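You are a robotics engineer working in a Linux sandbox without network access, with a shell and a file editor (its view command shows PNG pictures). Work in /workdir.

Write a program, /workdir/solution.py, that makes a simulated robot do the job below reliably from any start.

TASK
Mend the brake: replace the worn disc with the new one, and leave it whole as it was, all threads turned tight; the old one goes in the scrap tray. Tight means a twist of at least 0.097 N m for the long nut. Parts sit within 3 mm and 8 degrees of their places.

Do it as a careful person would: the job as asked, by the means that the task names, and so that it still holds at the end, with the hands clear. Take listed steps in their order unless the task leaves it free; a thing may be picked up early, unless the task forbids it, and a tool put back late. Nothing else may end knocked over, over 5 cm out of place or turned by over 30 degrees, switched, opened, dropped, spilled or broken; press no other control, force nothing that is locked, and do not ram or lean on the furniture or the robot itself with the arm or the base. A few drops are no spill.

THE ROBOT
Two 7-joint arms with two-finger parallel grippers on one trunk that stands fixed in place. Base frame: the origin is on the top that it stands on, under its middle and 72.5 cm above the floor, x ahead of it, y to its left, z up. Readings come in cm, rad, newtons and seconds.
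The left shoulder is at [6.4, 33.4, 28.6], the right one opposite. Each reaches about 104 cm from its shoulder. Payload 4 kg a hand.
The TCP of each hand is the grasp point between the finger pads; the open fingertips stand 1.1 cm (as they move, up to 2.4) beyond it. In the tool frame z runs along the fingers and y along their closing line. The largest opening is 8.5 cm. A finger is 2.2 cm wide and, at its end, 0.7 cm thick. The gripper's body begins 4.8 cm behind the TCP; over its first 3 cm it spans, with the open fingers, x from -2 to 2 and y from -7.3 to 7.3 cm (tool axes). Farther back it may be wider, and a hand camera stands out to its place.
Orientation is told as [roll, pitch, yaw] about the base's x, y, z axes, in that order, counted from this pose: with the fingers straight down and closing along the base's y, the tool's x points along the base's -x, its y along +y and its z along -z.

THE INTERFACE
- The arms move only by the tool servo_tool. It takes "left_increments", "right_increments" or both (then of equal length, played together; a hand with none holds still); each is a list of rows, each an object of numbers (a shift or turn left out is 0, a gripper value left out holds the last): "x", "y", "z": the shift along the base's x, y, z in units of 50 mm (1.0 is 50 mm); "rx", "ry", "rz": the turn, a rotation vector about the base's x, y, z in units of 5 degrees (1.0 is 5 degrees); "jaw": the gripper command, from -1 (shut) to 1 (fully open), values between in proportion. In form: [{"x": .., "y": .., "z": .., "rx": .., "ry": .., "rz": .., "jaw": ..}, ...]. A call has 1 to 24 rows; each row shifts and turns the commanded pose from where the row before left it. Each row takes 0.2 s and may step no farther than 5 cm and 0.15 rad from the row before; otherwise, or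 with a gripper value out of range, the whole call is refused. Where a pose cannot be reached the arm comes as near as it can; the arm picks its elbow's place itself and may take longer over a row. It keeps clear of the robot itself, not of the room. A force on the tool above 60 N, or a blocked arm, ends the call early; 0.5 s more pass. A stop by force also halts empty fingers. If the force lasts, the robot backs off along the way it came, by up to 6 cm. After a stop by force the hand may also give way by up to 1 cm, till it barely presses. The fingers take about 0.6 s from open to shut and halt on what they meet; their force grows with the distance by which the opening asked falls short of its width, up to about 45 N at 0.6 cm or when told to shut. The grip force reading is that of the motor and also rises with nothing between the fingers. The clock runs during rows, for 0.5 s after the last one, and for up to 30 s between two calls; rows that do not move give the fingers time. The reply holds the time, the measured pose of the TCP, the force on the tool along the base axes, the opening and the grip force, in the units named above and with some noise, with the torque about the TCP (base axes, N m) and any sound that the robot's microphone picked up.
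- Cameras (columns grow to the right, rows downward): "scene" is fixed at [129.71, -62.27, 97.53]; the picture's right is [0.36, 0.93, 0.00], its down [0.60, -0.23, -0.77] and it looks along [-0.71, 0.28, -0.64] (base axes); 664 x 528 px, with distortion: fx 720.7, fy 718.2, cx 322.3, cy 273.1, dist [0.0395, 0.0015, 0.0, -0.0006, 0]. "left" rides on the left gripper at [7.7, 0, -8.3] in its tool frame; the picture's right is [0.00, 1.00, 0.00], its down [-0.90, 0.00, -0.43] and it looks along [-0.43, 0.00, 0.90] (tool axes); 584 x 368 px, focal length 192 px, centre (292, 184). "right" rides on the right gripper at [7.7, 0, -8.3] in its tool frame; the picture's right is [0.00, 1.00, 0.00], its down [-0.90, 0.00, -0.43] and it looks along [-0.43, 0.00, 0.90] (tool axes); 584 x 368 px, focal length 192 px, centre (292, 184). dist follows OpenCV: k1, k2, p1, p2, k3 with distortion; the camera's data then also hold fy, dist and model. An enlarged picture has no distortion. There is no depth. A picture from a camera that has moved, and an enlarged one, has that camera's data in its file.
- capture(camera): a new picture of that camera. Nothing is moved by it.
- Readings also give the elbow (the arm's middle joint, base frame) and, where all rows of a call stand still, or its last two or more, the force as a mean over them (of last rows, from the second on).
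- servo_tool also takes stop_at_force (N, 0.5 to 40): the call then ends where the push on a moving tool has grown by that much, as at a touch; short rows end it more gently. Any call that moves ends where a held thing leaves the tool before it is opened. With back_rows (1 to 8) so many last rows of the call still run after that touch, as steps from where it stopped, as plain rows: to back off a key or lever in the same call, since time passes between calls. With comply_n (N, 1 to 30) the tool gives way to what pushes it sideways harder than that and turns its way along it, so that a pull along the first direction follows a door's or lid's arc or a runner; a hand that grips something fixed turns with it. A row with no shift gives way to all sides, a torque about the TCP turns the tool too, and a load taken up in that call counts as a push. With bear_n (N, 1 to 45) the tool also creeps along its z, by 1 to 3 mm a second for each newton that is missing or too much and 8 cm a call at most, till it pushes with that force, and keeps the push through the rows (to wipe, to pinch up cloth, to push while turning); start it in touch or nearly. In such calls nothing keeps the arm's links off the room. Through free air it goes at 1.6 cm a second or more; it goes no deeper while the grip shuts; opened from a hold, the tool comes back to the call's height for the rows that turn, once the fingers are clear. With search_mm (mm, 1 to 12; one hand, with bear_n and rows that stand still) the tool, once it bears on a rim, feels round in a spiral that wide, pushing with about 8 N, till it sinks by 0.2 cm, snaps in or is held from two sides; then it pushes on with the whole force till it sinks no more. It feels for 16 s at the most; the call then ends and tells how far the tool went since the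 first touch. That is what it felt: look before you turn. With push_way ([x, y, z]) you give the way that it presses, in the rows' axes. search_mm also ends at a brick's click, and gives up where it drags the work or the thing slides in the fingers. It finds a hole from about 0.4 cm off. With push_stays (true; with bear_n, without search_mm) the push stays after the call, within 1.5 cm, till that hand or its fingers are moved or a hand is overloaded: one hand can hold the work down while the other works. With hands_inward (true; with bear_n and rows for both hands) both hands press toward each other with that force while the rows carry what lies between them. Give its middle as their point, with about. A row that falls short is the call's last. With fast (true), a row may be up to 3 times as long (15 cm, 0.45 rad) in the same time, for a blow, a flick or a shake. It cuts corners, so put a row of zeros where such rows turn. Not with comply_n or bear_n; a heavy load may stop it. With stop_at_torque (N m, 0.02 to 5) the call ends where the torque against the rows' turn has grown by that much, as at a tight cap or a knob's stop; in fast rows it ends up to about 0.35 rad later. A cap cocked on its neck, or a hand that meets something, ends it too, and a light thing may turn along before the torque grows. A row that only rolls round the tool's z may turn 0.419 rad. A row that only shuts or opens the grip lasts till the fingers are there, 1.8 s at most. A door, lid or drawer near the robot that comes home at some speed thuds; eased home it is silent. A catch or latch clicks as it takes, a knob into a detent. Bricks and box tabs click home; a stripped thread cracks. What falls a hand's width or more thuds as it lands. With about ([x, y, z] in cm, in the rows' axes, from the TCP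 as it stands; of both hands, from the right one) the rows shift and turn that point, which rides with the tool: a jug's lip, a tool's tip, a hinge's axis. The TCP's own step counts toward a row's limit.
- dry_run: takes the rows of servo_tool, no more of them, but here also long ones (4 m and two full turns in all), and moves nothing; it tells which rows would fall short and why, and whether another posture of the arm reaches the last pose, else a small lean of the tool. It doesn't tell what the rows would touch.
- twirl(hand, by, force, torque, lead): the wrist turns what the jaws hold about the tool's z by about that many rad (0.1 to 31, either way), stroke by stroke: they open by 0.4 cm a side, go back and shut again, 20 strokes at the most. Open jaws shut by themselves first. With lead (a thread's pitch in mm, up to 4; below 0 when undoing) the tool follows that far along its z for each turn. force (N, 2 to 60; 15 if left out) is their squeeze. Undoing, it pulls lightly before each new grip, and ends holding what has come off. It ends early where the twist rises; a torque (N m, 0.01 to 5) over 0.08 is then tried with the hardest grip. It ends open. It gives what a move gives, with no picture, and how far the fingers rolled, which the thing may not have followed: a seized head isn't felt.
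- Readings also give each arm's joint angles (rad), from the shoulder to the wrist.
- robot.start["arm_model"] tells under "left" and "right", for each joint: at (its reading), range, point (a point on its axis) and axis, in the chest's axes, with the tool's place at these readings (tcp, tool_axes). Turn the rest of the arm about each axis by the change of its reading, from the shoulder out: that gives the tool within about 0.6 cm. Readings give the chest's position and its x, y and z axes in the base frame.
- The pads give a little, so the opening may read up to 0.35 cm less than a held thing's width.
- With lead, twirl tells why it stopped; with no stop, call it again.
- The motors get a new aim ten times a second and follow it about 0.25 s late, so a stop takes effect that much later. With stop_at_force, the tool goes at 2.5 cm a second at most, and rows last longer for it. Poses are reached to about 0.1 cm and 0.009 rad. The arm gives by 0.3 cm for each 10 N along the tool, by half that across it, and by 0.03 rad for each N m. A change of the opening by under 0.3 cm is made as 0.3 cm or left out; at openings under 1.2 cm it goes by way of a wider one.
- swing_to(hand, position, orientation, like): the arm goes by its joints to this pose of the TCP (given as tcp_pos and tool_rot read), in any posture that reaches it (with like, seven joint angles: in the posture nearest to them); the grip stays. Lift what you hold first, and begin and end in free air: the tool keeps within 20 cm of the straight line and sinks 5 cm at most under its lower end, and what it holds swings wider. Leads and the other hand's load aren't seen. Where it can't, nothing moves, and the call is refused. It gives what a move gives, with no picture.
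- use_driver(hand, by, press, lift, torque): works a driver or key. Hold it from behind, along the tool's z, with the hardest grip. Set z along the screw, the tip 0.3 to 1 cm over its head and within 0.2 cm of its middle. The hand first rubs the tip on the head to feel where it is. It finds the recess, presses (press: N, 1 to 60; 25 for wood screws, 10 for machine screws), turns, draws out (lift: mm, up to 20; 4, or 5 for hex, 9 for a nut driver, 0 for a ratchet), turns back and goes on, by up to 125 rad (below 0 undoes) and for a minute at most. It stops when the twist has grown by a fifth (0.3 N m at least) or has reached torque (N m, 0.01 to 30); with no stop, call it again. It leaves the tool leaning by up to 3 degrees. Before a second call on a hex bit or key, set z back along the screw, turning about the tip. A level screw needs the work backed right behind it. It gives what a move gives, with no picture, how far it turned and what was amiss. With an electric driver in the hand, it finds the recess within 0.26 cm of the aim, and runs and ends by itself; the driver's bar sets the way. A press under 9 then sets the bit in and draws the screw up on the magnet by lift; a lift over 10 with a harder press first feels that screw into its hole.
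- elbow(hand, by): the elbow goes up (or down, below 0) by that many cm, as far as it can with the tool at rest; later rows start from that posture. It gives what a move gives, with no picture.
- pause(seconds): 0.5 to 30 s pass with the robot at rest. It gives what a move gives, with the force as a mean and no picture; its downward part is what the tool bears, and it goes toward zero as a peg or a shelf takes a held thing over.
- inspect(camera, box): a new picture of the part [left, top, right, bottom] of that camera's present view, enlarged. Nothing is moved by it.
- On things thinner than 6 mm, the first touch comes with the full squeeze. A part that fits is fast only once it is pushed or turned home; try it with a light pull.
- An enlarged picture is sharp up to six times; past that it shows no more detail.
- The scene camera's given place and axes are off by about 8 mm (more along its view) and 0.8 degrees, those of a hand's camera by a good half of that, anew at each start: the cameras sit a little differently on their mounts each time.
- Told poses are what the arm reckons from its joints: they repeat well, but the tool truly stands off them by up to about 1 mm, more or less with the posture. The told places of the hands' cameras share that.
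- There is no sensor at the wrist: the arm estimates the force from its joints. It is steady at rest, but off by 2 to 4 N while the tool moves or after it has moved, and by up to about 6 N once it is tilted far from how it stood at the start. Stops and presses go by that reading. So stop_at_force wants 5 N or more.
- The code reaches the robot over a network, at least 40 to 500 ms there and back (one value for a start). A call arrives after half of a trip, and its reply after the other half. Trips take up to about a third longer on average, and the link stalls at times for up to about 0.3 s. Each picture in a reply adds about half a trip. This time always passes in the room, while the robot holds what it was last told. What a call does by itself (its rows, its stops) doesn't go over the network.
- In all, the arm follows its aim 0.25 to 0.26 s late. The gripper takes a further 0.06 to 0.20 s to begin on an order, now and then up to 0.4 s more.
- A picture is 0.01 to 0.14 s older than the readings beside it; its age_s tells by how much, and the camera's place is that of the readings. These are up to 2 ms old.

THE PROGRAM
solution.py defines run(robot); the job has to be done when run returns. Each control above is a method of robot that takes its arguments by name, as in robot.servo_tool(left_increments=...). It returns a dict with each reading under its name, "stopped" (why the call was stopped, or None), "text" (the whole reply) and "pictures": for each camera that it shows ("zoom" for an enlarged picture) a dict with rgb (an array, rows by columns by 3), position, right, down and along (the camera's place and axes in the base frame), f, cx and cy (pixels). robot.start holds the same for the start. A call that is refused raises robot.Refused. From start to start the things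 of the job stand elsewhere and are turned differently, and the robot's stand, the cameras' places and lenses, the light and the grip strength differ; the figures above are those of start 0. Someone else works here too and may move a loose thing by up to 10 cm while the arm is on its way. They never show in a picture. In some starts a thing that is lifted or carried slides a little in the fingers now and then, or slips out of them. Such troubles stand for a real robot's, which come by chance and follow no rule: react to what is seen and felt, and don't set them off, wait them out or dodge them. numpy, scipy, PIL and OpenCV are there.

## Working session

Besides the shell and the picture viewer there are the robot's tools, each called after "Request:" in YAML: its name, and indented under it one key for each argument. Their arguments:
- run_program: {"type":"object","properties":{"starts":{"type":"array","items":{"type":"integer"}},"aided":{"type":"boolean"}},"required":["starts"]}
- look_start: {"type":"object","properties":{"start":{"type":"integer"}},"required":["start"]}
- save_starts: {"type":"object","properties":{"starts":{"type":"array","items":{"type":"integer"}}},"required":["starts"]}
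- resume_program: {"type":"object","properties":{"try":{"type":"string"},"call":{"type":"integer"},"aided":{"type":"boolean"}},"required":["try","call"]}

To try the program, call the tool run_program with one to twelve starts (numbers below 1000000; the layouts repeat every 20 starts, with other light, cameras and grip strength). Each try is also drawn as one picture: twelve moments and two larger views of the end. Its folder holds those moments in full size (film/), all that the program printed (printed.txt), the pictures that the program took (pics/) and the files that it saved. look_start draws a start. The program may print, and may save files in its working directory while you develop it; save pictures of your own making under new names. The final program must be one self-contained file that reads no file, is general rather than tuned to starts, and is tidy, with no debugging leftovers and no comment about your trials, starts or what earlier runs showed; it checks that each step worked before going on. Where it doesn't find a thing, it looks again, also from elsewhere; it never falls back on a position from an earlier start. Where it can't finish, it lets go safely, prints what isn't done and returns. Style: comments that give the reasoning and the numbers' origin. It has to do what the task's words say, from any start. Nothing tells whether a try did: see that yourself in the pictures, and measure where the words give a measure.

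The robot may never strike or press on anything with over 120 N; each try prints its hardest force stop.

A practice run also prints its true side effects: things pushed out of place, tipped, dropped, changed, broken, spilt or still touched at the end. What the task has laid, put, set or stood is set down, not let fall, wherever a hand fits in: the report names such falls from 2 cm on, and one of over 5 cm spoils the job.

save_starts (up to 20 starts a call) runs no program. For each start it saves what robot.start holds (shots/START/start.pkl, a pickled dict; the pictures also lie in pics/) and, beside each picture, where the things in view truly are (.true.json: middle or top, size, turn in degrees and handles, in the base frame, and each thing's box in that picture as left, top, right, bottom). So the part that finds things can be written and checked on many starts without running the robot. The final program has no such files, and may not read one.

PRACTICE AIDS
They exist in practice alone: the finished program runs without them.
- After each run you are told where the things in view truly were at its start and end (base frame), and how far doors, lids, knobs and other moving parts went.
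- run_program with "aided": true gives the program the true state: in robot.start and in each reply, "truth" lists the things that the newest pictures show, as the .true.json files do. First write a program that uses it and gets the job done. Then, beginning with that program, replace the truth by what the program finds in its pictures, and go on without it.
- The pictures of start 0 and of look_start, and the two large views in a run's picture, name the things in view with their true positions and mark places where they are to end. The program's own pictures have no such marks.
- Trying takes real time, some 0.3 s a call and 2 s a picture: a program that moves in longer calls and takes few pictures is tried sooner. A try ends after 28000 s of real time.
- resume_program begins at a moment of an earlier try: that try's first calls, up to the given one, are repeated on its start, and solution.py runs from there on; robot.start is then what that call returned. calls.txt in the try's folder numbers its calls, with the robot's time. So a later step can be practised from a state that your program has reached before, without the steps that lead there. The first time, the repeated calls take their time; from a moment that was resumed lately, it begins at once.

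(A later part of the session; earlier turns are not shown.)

View /workdir/pics/sheet0.png

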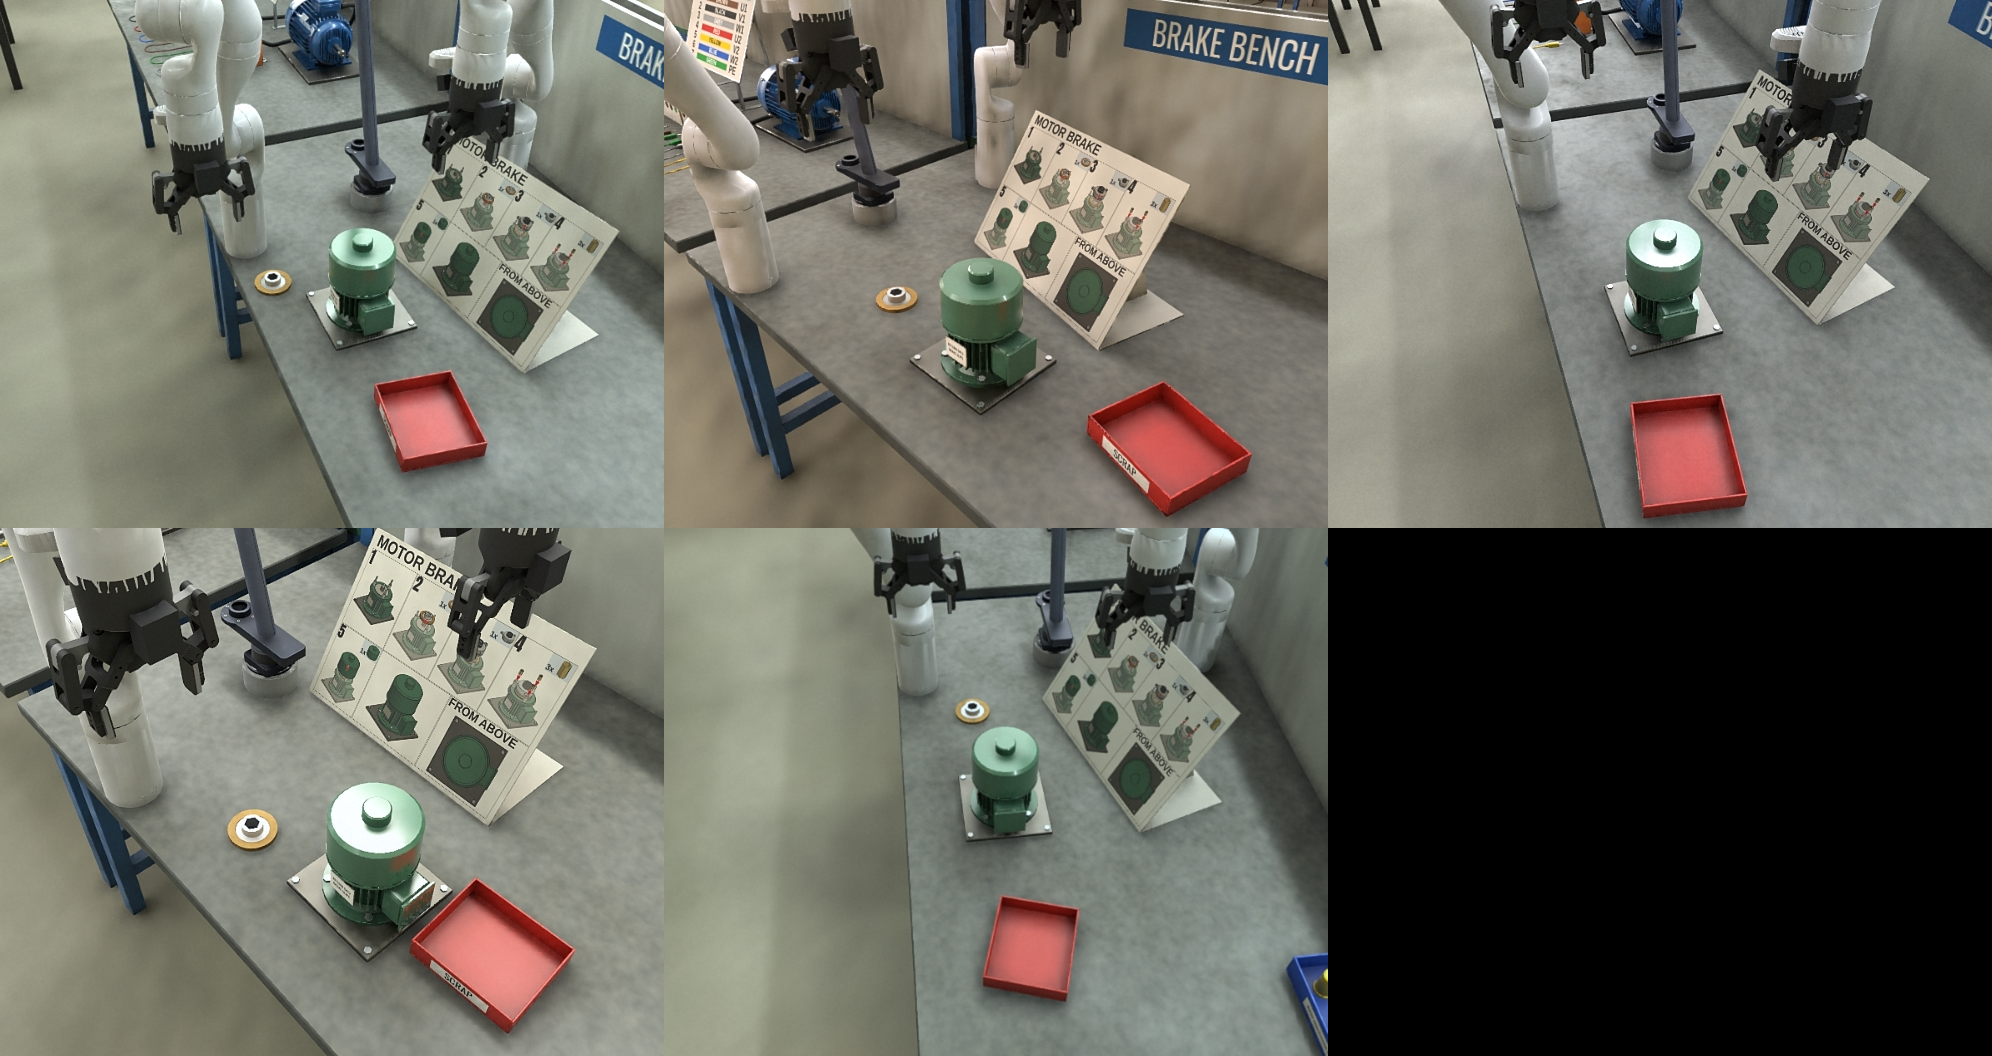

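View /workdir/pics/sheet1.png

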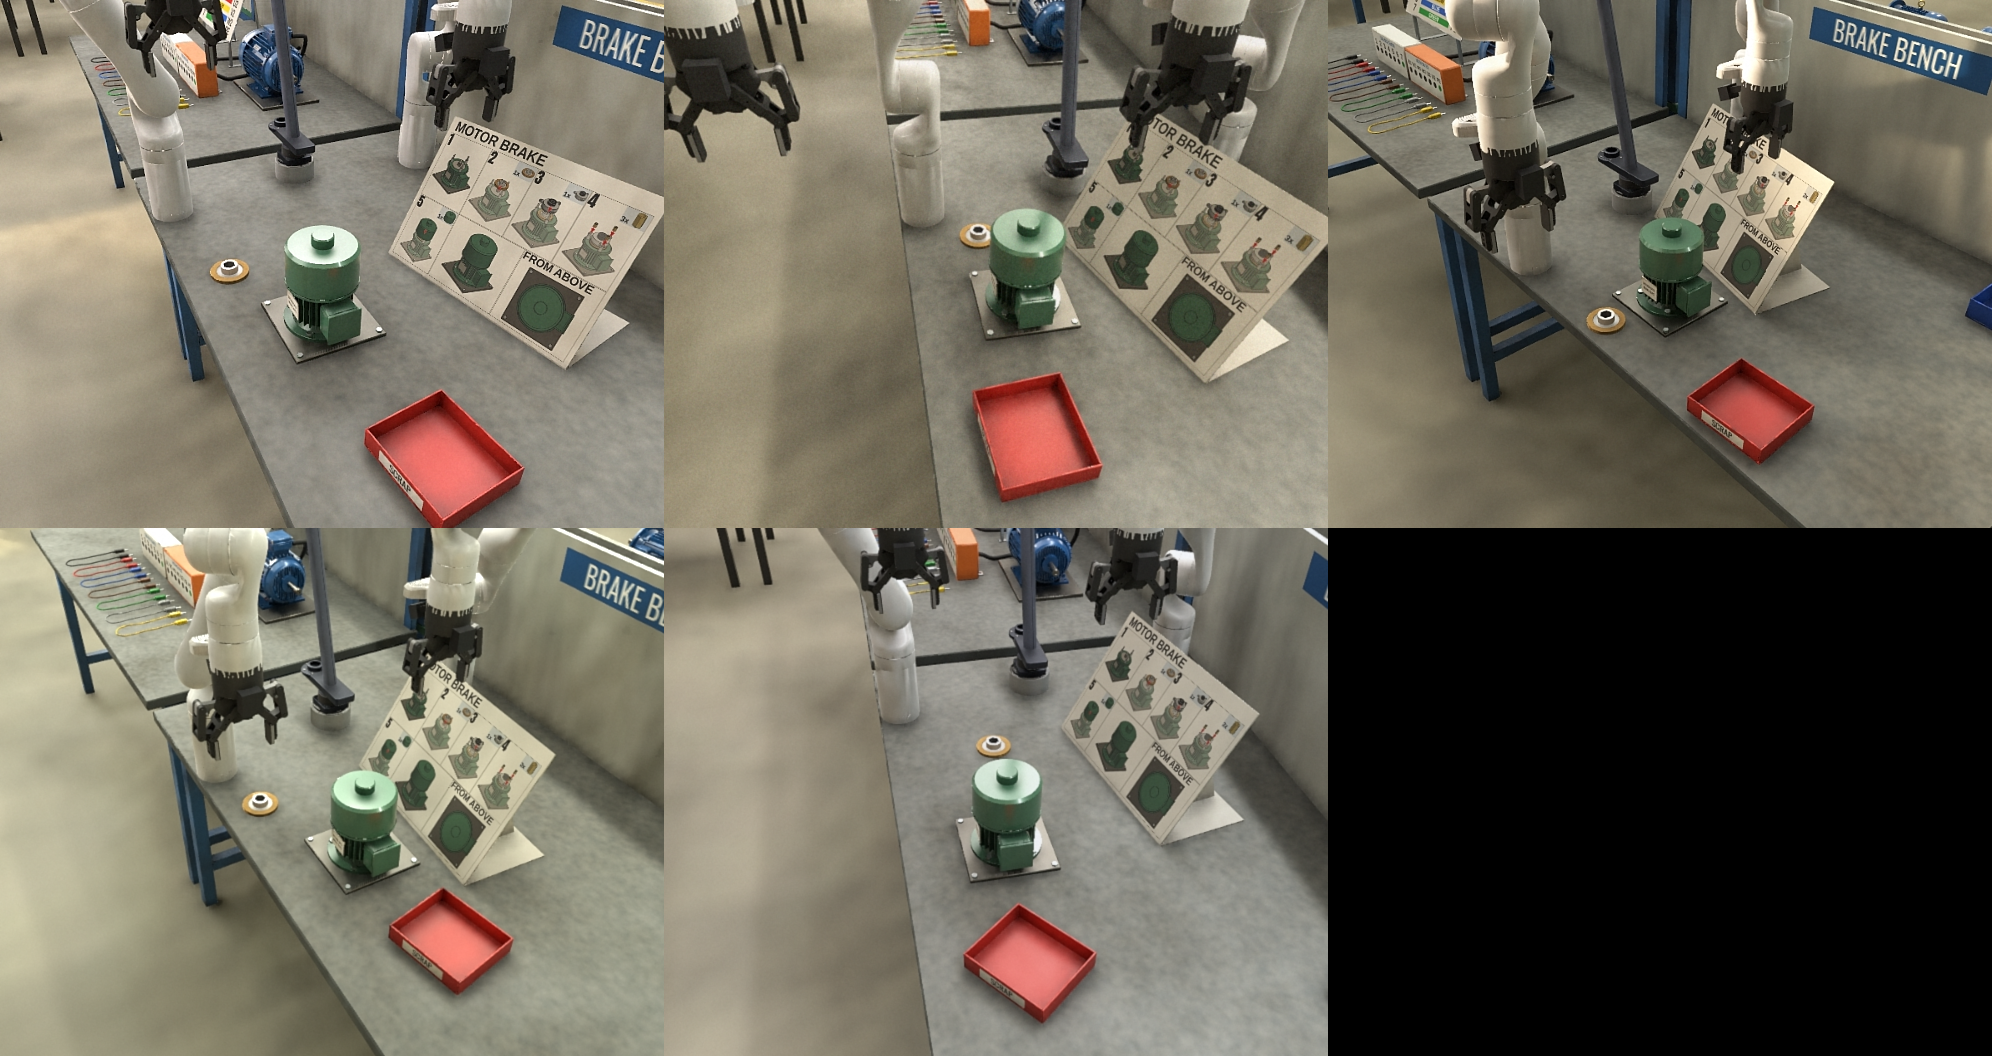

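View /workdir/pics/sheet2.png

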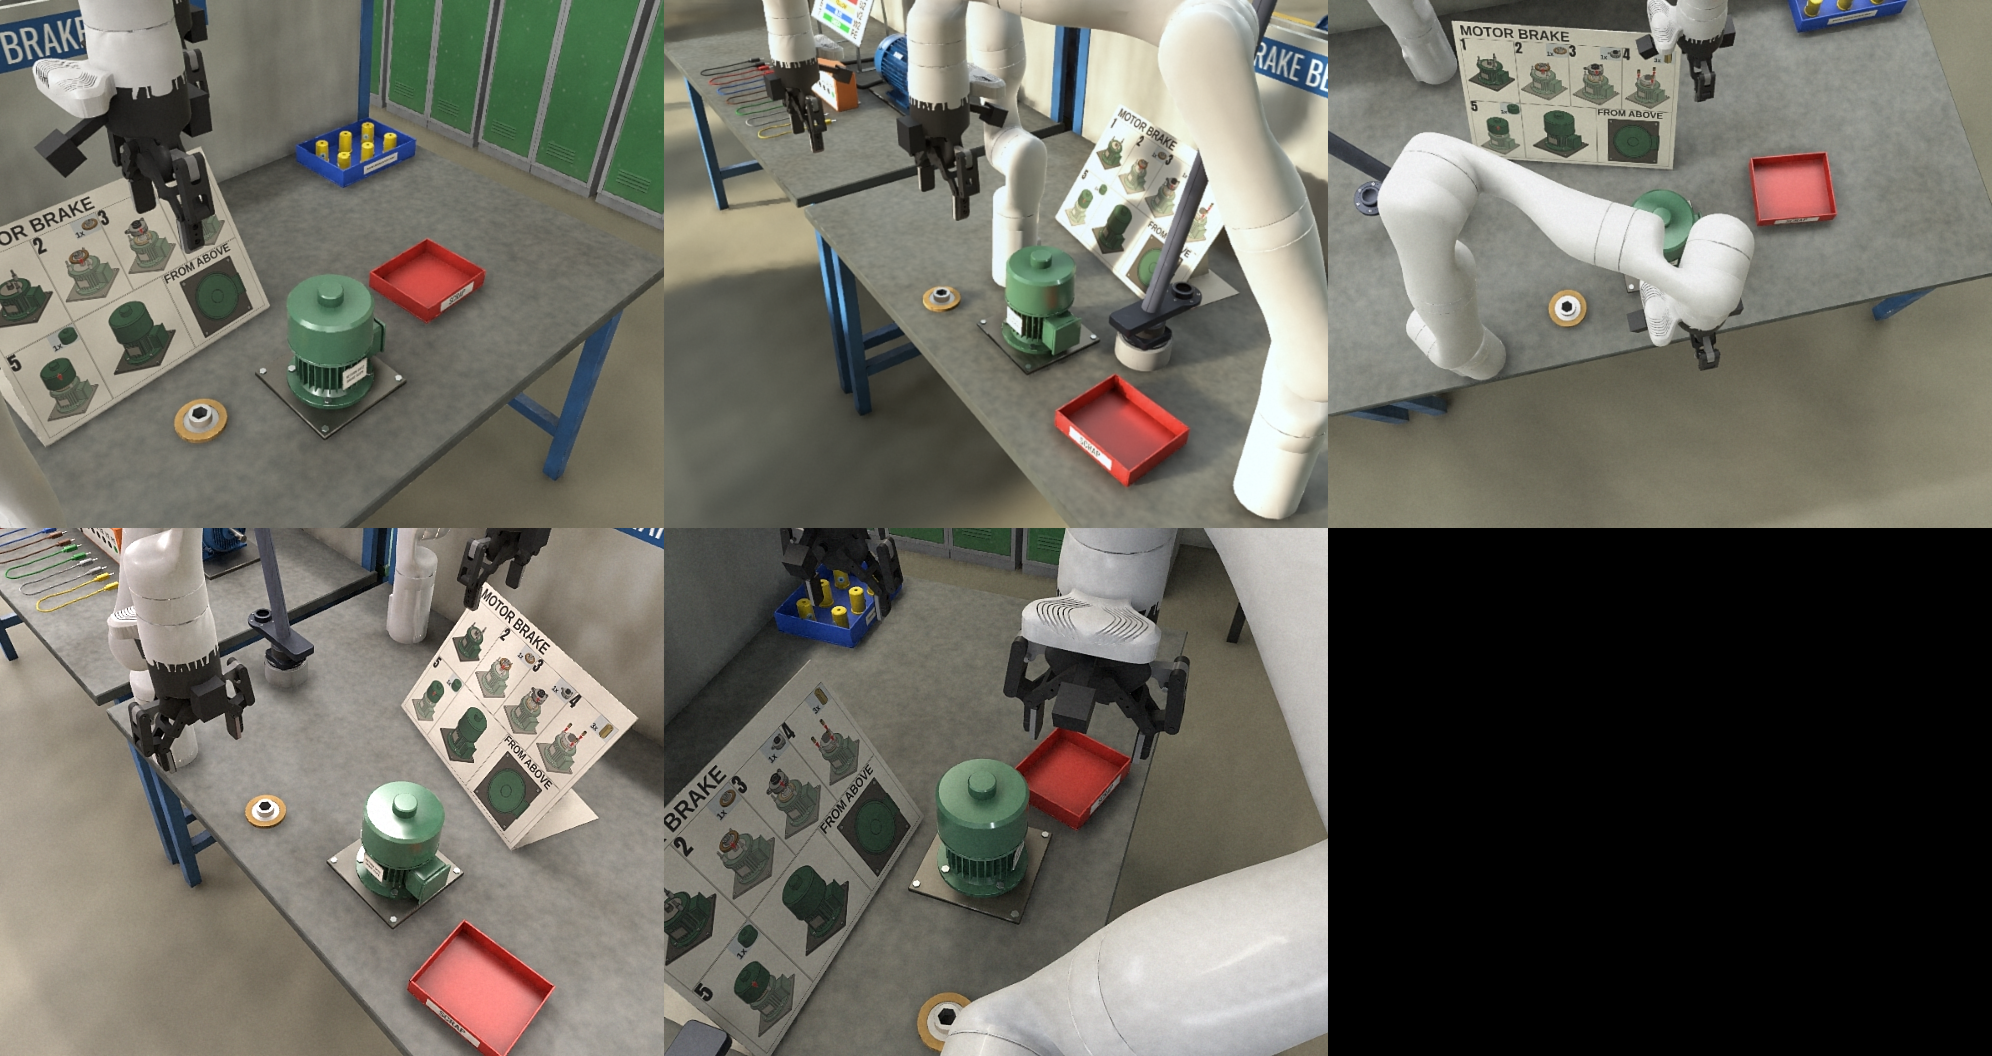

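View /workdir/pics/sheet3.png

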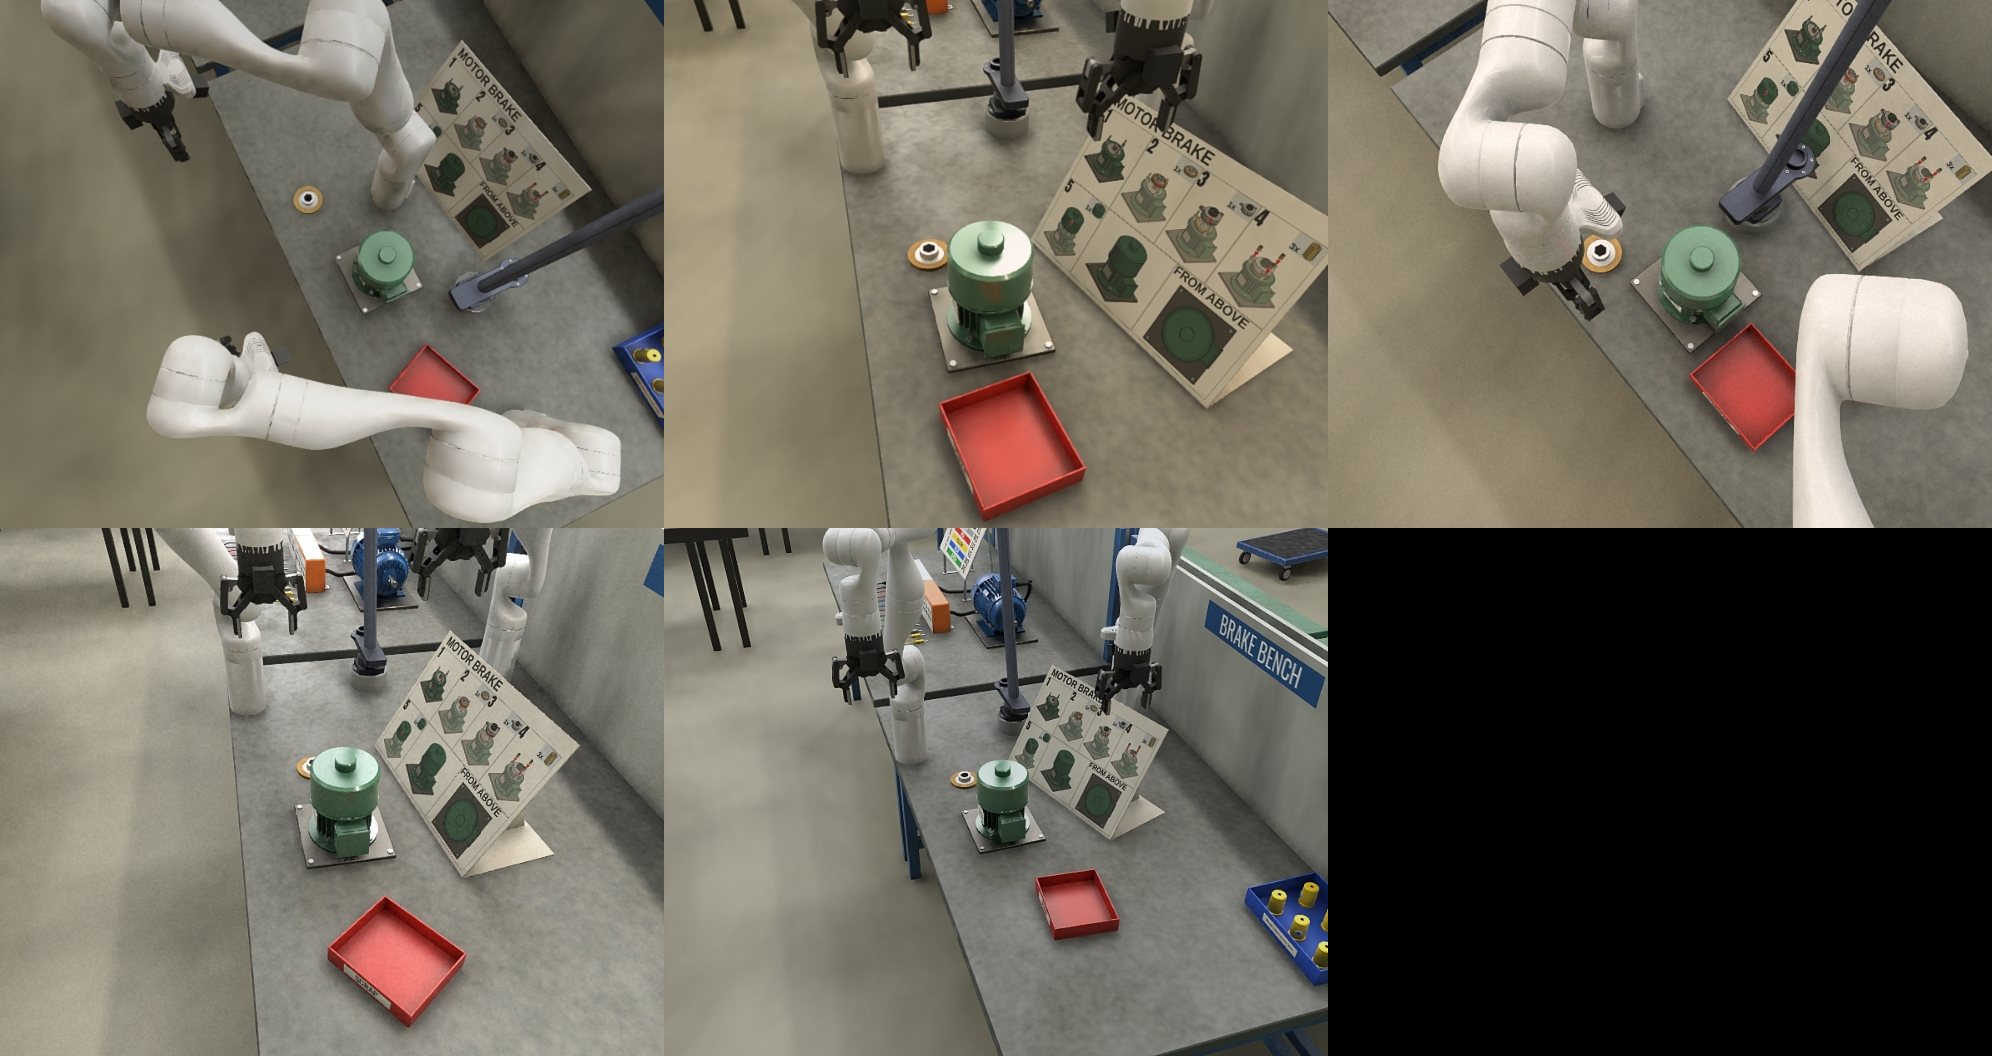

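```bash
cd /workdir; cat > solution.py <<'E'
import numpy as np
def run(robot):
    print(robot.start.get('truth'))
    for b in ([440,115,530,200],[470,140,560,230],[510,160,610,260],[560,185,664,290],[385,185,475,275],[430,220,520,305],[490,250,600,345],[255,220,390,370],[200,250,260,290]):
        r=robot.inspect(camera='scene',box=b)
        print(r['text'], {k:(v if k!='rgb' else v.shape) for k,v in r['pictures']['zoom'].items()})
E
```

```text
(no output)
```

Request:
run_program:
  starts: [5]
  aided: true

```text
start 5: the program ran to its end; ended at 3 s after 9 calls; force stops 0; side effects: none; picture: runs/002_start5/film.png
truly, at the start (base frame, cm): new disc middle [34.4, -28.5, 1.1], turned 52.0 degrees; brake hood middle [55.0, -18.0, 14.0], turned 0.0 degrees; scrap tray top [88.9, -16.1, 0.4], turned 7.0 degrees; leaflet middle [60.1, 17.5, 13.3], turned 12.0 degrees
truly, at the end (base frame, cm): new disc middle [34.4, -28.5, 1.1], turned 52.0 degrees; brake hood middle [55.0, -18.0, 14.0], turned 0.0 degrees; scrap tray top [88.9, -16.1, 0.4], turned 7.0 degrees; leaflet middle [60.1, 17.5, 13.3], turned 12.0 degrees
365, -0.5963]), 'f': 3584.3, 'cx': -665.5, 'cy': 972.7, 'age_s': 0.097, 'rgb': (524, 664, 3)}
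5.82 times; it has an f, cx and cy of its own {'position': array([128.25, -52.76,  69.55]), 'right': array([0.4192, 0.9079, 0.    ]), 'down': array([ 0.5414, -0.2499, -0.8028]), 'along': array([-0.7288,  0.3365, -0.5963]), 'f': 3385.5, 'cx': -783.4, 'cy': 773.6, 'age_s': 0.104, 'rgb': (524, 664, 3)}
5.24 times; it has an f, cx and cy of its own {'position': array([128.25, -52.76,  69.55]), 'right': array([0.4192, 0.9079, 0.    ]), 'down': array([ 0.5414, -0.2499, -0.8028]), 'along': array([-0.7288,  0.3365, -0.5963]), 'f': 3050.1, 'cx': -905.0, 'cy': 591.9, 'age_s': 0.084, 'rgb': (524, 664, 3)}
5.00 times; it has an f, cx and cy of its own {'position': array([128.25, -52.76,  69.55]), 'right': array([0.4192, 0.9079, 0.    ]), 'down': array([ 0.5414, -0.2499, -0.8028]), 'along': array([-0.7288,  0.3365, -0.5963]), 'f': 2909.5, 'cx': -1066.0, 'cy': 439.0, 'age_s': 0.11, 'rgb': (524, 664, 3)}
5.80 times; it has an f, cx and cy of its own {'position': array([128.25, -52.76,  69.55]), 'right': array([0.4192, 0.9079, 0.    ]), 'down': array([ 0.5414, -0.2499, -0.8028]), 'along': array([-0.7288,  0.3365, -0.5963]), 'f': 3376.2, 'cx': -291.8, 'cy': 512.3, 'age_s': 0.06, 'rgb': (524, 664, 3)}
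6.15 times; it has an f, cx and cy of its own {'position': array([128.25, -52.76,  69.55]), 'right': array([0.4192, 0.9079, 0.    ]), 'down': array([ 0.5414, -0.2499, -0.8028]), 'along': array([-0.7288,  0.3365, -0.5963]), 'f': 3577.3, 'cx': -603.7, 'cy': 327.1, 'age_s': 0.114, 'rgb': (524, 664, 3)}
5.51 times; it has an f, cx and cy of its own {'position': array([128.25, -52.76,  69.55]), 'right': array([0.4192, 0.9079, 0.    ]), 'down': array([ 0.5414, -0.2499, -0.8028]), 'along': array([-0.7288,  0.3365, -0.5963]), 'f': 3207.6, 'cx': -887.8, 'cy': 127.4, 'age_s': 0.11, 'rgb': (524, 664, 3)}
3.48 times; it has an f, cx and cy of its own {'position': array([128.25, -52.76,  69.55]), 'right': array([0.4192, 0.9079, 0.    ]), 'down': array([ 0.5414, -0.2499, -0.8028]), 'along': array([-0.7288,  0.3365, -0.5963]), 'f': 2026.1, 'cx': 331.0, 'cy': 185.2, 'age_s': 0.097, 'rgb': (524, 664, 3)}
11.10 times; it has an f, cx and cy of its own {'position': array([128.25, -52.76,  69.55]), 'right': array([0.4192, 0.9079, 0.    ]), 'down': array([ 0.5414, -0.2499, -0.8028]), 'along': array([-0.7288,  0.3365, -0.5963]), 'f': 6461.6, 'cx': 1354.7, 'cy': 296.3, 'age_s': 0.104, 'rgb': (524, 664, 3)}
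```

```bash
cd /workdir; ls -R runs | head -60; cat > sheet.py <<'E'
import sys,glob
from PIL import Image, ImageDraw
# usage: sheet.py out cols scale files...
out,cols,sc=sys.argv[1],int(sys.argv[2]),float(sys.argv[3]); fs=sys.argv[4:]
ims=[Image.open(f).convert('RGB') for f in fs]
ims=[i.resize((int(i.width*sc),int(i.height*sc)),Image.LANCZOS) for i in ims]
w=max(i.width for i in ims);h=max(i.height for i in ims)
W=Image.new('RGB',(w*cols,h*((len(ims)+cols-1)//cols)))
for k,i in enumerate(ims):
    ImageDraw.Draw(i).text((3,3),'/'.join(fs[k].split('/')[-3:]).replace('/pics',''),fill=(255,255,0))
    W.paste(i,((k%cols)*w,(k//cols)*h))
W.save(out)
E
python3 sheet.py pics/a.png 3 1 runs/002_start5/pics/*zoom*.png
```

```text
runs:
002_start5

runs/002_start5:
calls.txt
film
film.png
pics
printed.txt
solution.py

runs/002_start5/film:
00_0s.png
01_0s.png
02_0s.png
03_0s.png
04_0s.png
05_0s.png
06_3s.png
07_3s.png
08_3s.png
09_3s.png
10_3s.png
11_3s.png

runs/002_start5/pics:
000_left.json
000_left.png
000_right.json
000_right.png
000_scene.json
000_scene.png
001_zoom.json
001_zoom.png
002_zoom.json
002_zoom.png
003_zoom.json
003_zoom.png
004_zoom.json
004_zoom.png
005_zoom.json
005_zoom.png
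006_zoom.json
006_zoom.png
007_zoom.json
007_zoom.png
008_zoom.json
008_zoom.png
009_zoom.json
009_zoom.png
```

View /workdir/pics/a.png

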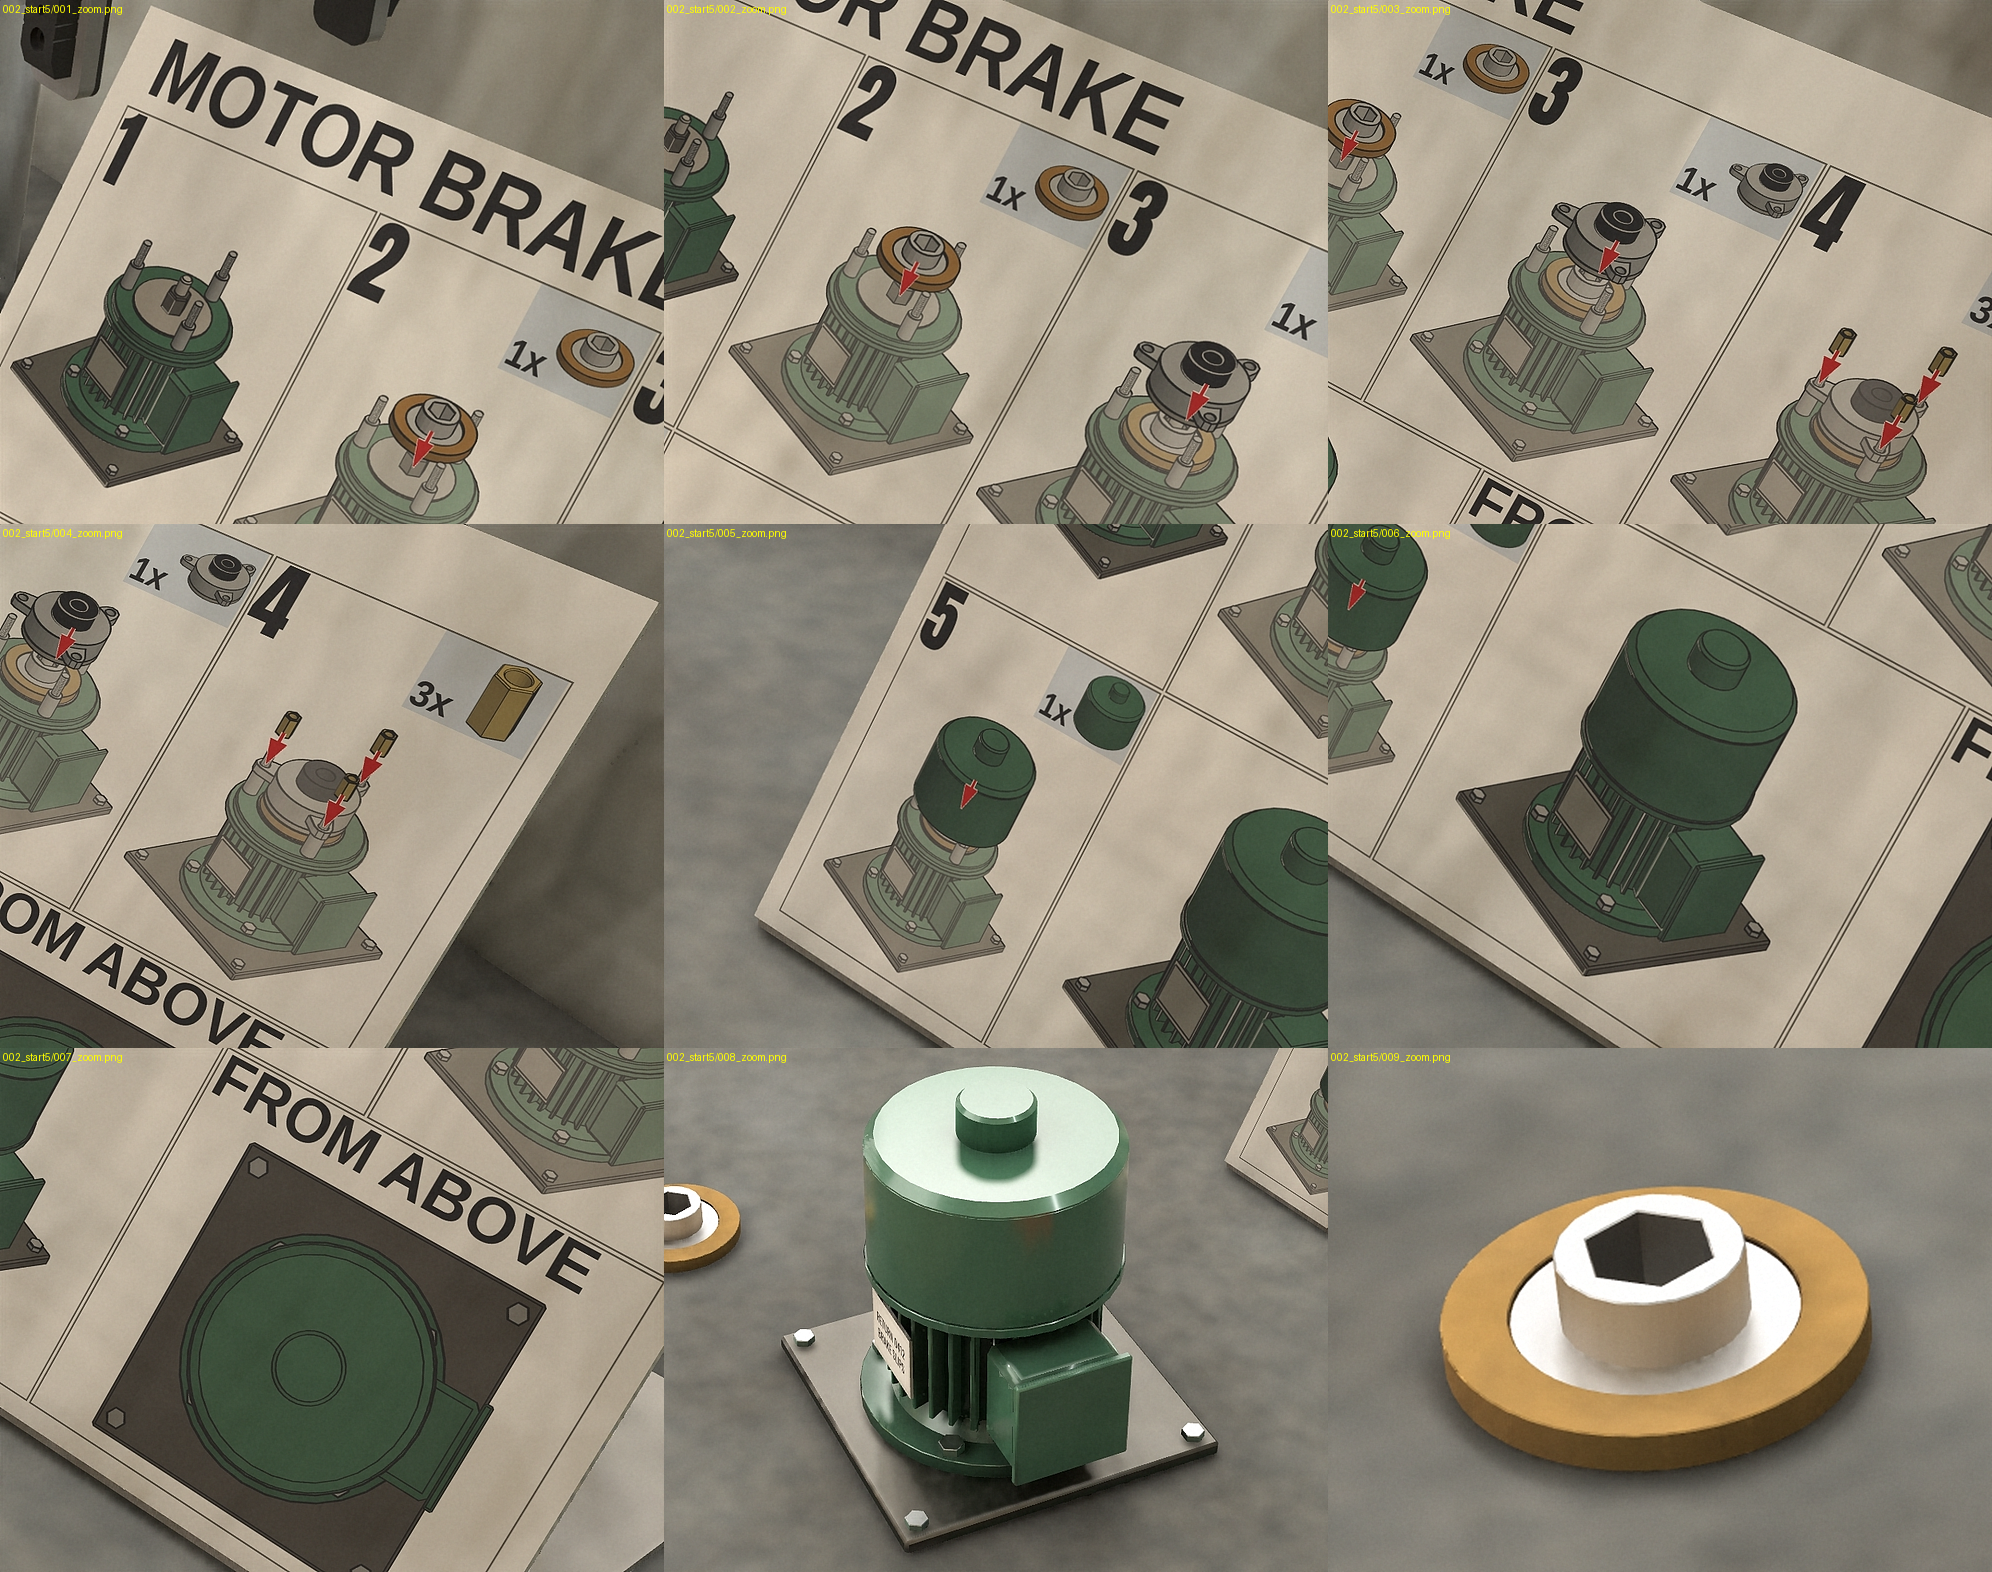

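```bash
cd /workdir; mkdir -p dev; cat > dev/base.py <<'E'
import numpy as np, pickle
from scipy.spatial.transform import Rotation as Rot
R0=np.diag([-1.,1,-1])
class Arm:
    def __init__(s,robot,hand):
        s.r=robot; s.h=hand; s.last=robot.start; s.n=0
    def take(s,rep):
        s.last=rep; return rep
    @property
    def p(s): return np.array(s.last[s.h+'_tcp_pos'],float)
    @property
    def R(s): return Rot.from_euler('xyz',s.last[s.h+'_tool_rot'])
    def g(s,k): return s.last[s.h+'_'+k]
    def show(s,tag=''):
        print(tag,'t',s.last['time'],'p',s.g('tcp_pos'),'r',s.g('tool_rot'),'F',s.g('ft_force'),'T',s.g('torque'),'o',s.g('opening'),'gf',s.g('grip_force'),'q',s.g('joint angles'),'stop',s.last['stopped'])
    def rows(s,rows,**kw):
        return s.take(s.r.servo_tool(**{s.h+'_increments':rows},**kw))
    def move(s,p=None,yaw=None,rpy=None,step=3.0,jaw=None,**kw):
        p=s.p if p is None else np.array(p,float)
        if yaw is not None: rpy=[0,0,yaw]
        rv=np.zeros(3) if rpy is None else (Rot.from_euler('xyz',rpy)*s.R.inv()).as_rotvec()
        d=p-s.p
        n=int(max(1,np.ceil(np.linalg.norm(d)/step),np.ceil(np.linalg.norm(rv)/0.14)))
        a=d/n/5; b=np.degrees(rv)/n/5
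        row=dict(x=a[0],y=a[1],z=a[2],rx=b[0],ry=b[1],rz=b[2])
        row={k:float(v) for k,v in row.items()}
        if jaw is not None: row['jaw']=jaw
        while n>0:
            k=min(n,24); n-=k
            s.rows([row]*k,**kw)
            if s.last['stopped']: break
        return s.last
    def jaw(s,cm):
        return s.rows([{'jaw':float(np.clip(cm/8.5*2-1,-1,1))}])
    def zoom(s,P,half,cam=None):
        cam=cam or s.h
        c=s.r.capture(camera=cam)['pictures'][cam]
        d=np.array(P)-c['position']; z=d@c['along']
        u=c['cx']+c['f']*(d@c['right'])/z; v=c['cy']+c['f']*(d@c['down'])/z
        H,W=c['rgb'].shape[:2]
        h=c['f']*half/z; w=h*W/H
        return s.r.inspect(camera=cam,box=[int(max(0,u-w)),int(max(0,v-h)),int(min(W,u+w)),int(min(H,v+h))])
def truth(rep,name):
    for t in rep['truth']:
        if t['name']==name and 'centre' in t: return t
E
cat > dev/e1.py <<'E'
def run(robot):
    a=Arm(robot,'right')
    print(robot.start['truth'])
    c=np.array([55,-18,0.])
    a.move(c+[0,0,30],yaw=0); a.show('above'); print(a.last['text']); print(a.last['pictures'].keys())
    a.zoom(c+[0,0,17],7)
    a.move(c+[0,0,17.9],yaw=0,jaw=0.4); a.show('down')
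    a.zoom(c+[0,0,17],3)
    a.jaw(0); a.show('grip'); print(a.last['text'])
    a.move(c+[0,0,19],step=0.3); a.show('lift1')
    a.move(c+[0,0,30],step=1.5); a.show('lift2')
    a.take(robot.pause(seconds=1)); a.show('pause')
    a.move([74,-2,30]); a.show()
    a.move([74,-2,9.5]); a.show()
    a.move([74,-2,7.5],stop_at_force=6,step=0.3); a.show('set'); print(a.last['text'])
    a.jaw(6)
    a.move([74,-2,28]); a.show()
    a.move(c+[0,0,26],jaw=1); a.show()
    r=a.zoom(c+[0,0,14],7); print(r.get('truth'))
    r=a.zoom(c+[0,0,14],7,'scene'); print(r.get('truth'))
    a.move(c+[7,0,24]); a.show()
    r=a.zoom(c+[0,0,14],7); print(r.get('truth'))
E
cat dev/base.py dev/e1.py > solution.py
```

```text
(no output)
```

Request:
run_program:
  starts: [5]
  aided: true

```text
start 5: the program ran to its end; ended at 30 s after 26 calls; force stops 0; side effects: none; picture: runs/003_start5/film.png
truly, at the start (base frame, cm): new disc middle [34.4, -28.5, 1.1], turned 52.0 degrees; brake hood middle [55.0, -18.0, 14.0], turned 0.0 degrees; scrap tray top [88.9, -16.1, 0.4], turned 7.0 degrees; leaflet middle [60.1, 17.5, 13.3], turned 12.0 degrees
truly, at the end (base frame, cm): new disc middle [34.4, -28.5, 1.1], turned 52.0 degrees; brake magnet middle [55.0, -17.0, 13.3], turned 0.0 degrees; long nut middle [55.0, -13.0, 14.4], turned 0.0 degrees; long nut middle [50.7, -20.5, 14.4], turned 0.0 degrees; long nut middle [59.3, -20.5, 14.4], turned 0.0 degrees; brake hood middle [110.3, 22.6, 4.7], turned -52.0 degrees; worn disc middle [55.0, -18.0, 11.6], turned 0.0 degrees; scrap tray top [88.9, -16.1, 0.4], turned 7.0 degrees; leaflet middle [60.1, 17.5, 13.3], turned 12.0 degrees; scrap tray middle [88.9, -16.1, 1.8], turned 7.0 degrees
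, 9.6, 3.9], 'yaw': 0.0, 'tilt': 0, 'foot_top_z': [11.4, 15.3]}, {'name': 'long nut', 'centre': [55.0, -13.0, 14.4], 'size': [1.5, 1.3, 2.0], 'yaw': 0.0, 'tilt': 0, 'foot_top_z': [13.4, 15.4]}, {'name': 'long nut', 'centre': [50.7, -20.5, 14.4], 'size': [1.5, 1.3, 2.0], 'yaw': 0.0, 'tilt': 0, 'foot_top_z': [13.4, 15.4]}, {'name': 'long nut', 'centre': [59.3, -20.5, 14.4], 'size': [1.5, 1.3, 2.0], 'yaw': 0.0, 'tilt': 0, 'foot_top_z': [13.4, 15.4]}, {'name': 'brake hood', 'centre': [110.3, 22.6, 4.7], 'size': [12.5, 12.5, 8.6], 'yaw': -52.0, 'tilt': 155, 'foot_top_z': [-2.9, 12.3]}, {'name': 'worn disc', 'centre': [55.0, -18.0, 11.6], 'size': [7.6, 7.6, 2.1], 'yaw': 0.0, 'tilt': 0, 'foot_top_z': [10.5, 12.6]}, {'name': 'scrap tray', 'top': [88.9, -16.1, 0.4], 'size': [14.8, 12.8], 'yaw': 7.0}, {'name': 'leaflet', 'centre': [60.1, 17.5, 13.3], 'size': [42.0, 19.3, 26.5], 'yaw': 12.0, 'tilt': 0, 'foot_top_z': [0.0, 26.5]}, {'name': 'scrap tray', 'centre': [88.9, -16.1, 1.8], 'size': [16.0, 14.0, 3.5], 'yaw': 7.0, 'tilt': 0, 'foot_top_z': [0.0, 3.5]}]
 t 28.7 p [62.1, -17.95, 23.93] r [0.019, -0.009, -0.03] F [-1.9, -0.4, 1.8] T [-0.04, -0.02, 0.18] o 8.53 gf 0.0 q [2.862, -1.084, 1.616, 1.105, 1.108, 1.726, 2.257] stop None
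[{'name': 'new disc', 'centre': [34.4, -28.5, 1.1], 'size': [7.6, 7.6, 2.1], 'yaw': 52.0, 'tilt': 0, 'foot_top_z': [0.0, 2.1]}, {'name': 'brake magnet', 'centre': [55.0, -17.0, 13.3], 'size': [10.3, 9.6, 3.9], 'yaw': 0.0, 'tilt': 0, 'foot_top_z': [11.4, 15.3]}, {'name': 'long nut', 'centre': [55.0, -13.0, 14.4], 'size': [1.5, 1.3, 2.0], 'yaw': 0.0, 'tilt': 0, 'foot_top_z': [13.4, 15.4]}, {'name': 'long nut', 'centre': [50.7, -20.5, 14.4], 'size': [1.5, 1.3, 2.0], 'yaw': 0.0, 'tilt': 0, 'foot_top_z': [13.4, 15.4]}, {'name': 'long nut', 'centre': [59.3, -20.5, 14.4], 'size': [1.5, 1.3, 2.0], 'yaw': 0.0, 'tilt': 0, 'foot_top_z': [13.4, 15.4]}, {'name': 'brake hood', 'centre': [110.3, 22.6, 4.7], 'size': [12.5, 12.5, 8.6], 'yaw': -52.0, 'tilt': 155, 'foot_top_z': [-2.9, 12.3]}, {'name': 'worn disc', 'centre': [55.0, -18.0, 11.6], 'size': [7.6, 7.6, 2.1], 'yaw': 0.0, 'tilt': 0, 'foot_top_z': [10.5, 12.6]}, {'name': 'scrap tray', 'top': [88.9, -16.1, 0.4], 'size': [14.8, 12.8], 'yaw': 7.0}, {'name': 'leaflet', 'centre': [60.1, 17.5, 13.3], 'size': [42.0, 19.3, 26.5], 'yaw': 12.0, 'tilt': 0, 'foot_top_z': [0.0, 26.5]}, {'name': 'scrap tray', 'centre': [88.9, -16.1, 1.8], 'size': [16.0, 14.0, 3.5], 'yaw': 7.0, 'tilt': 0, 'foot_top_z': [0.0, 3.5]}]
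```

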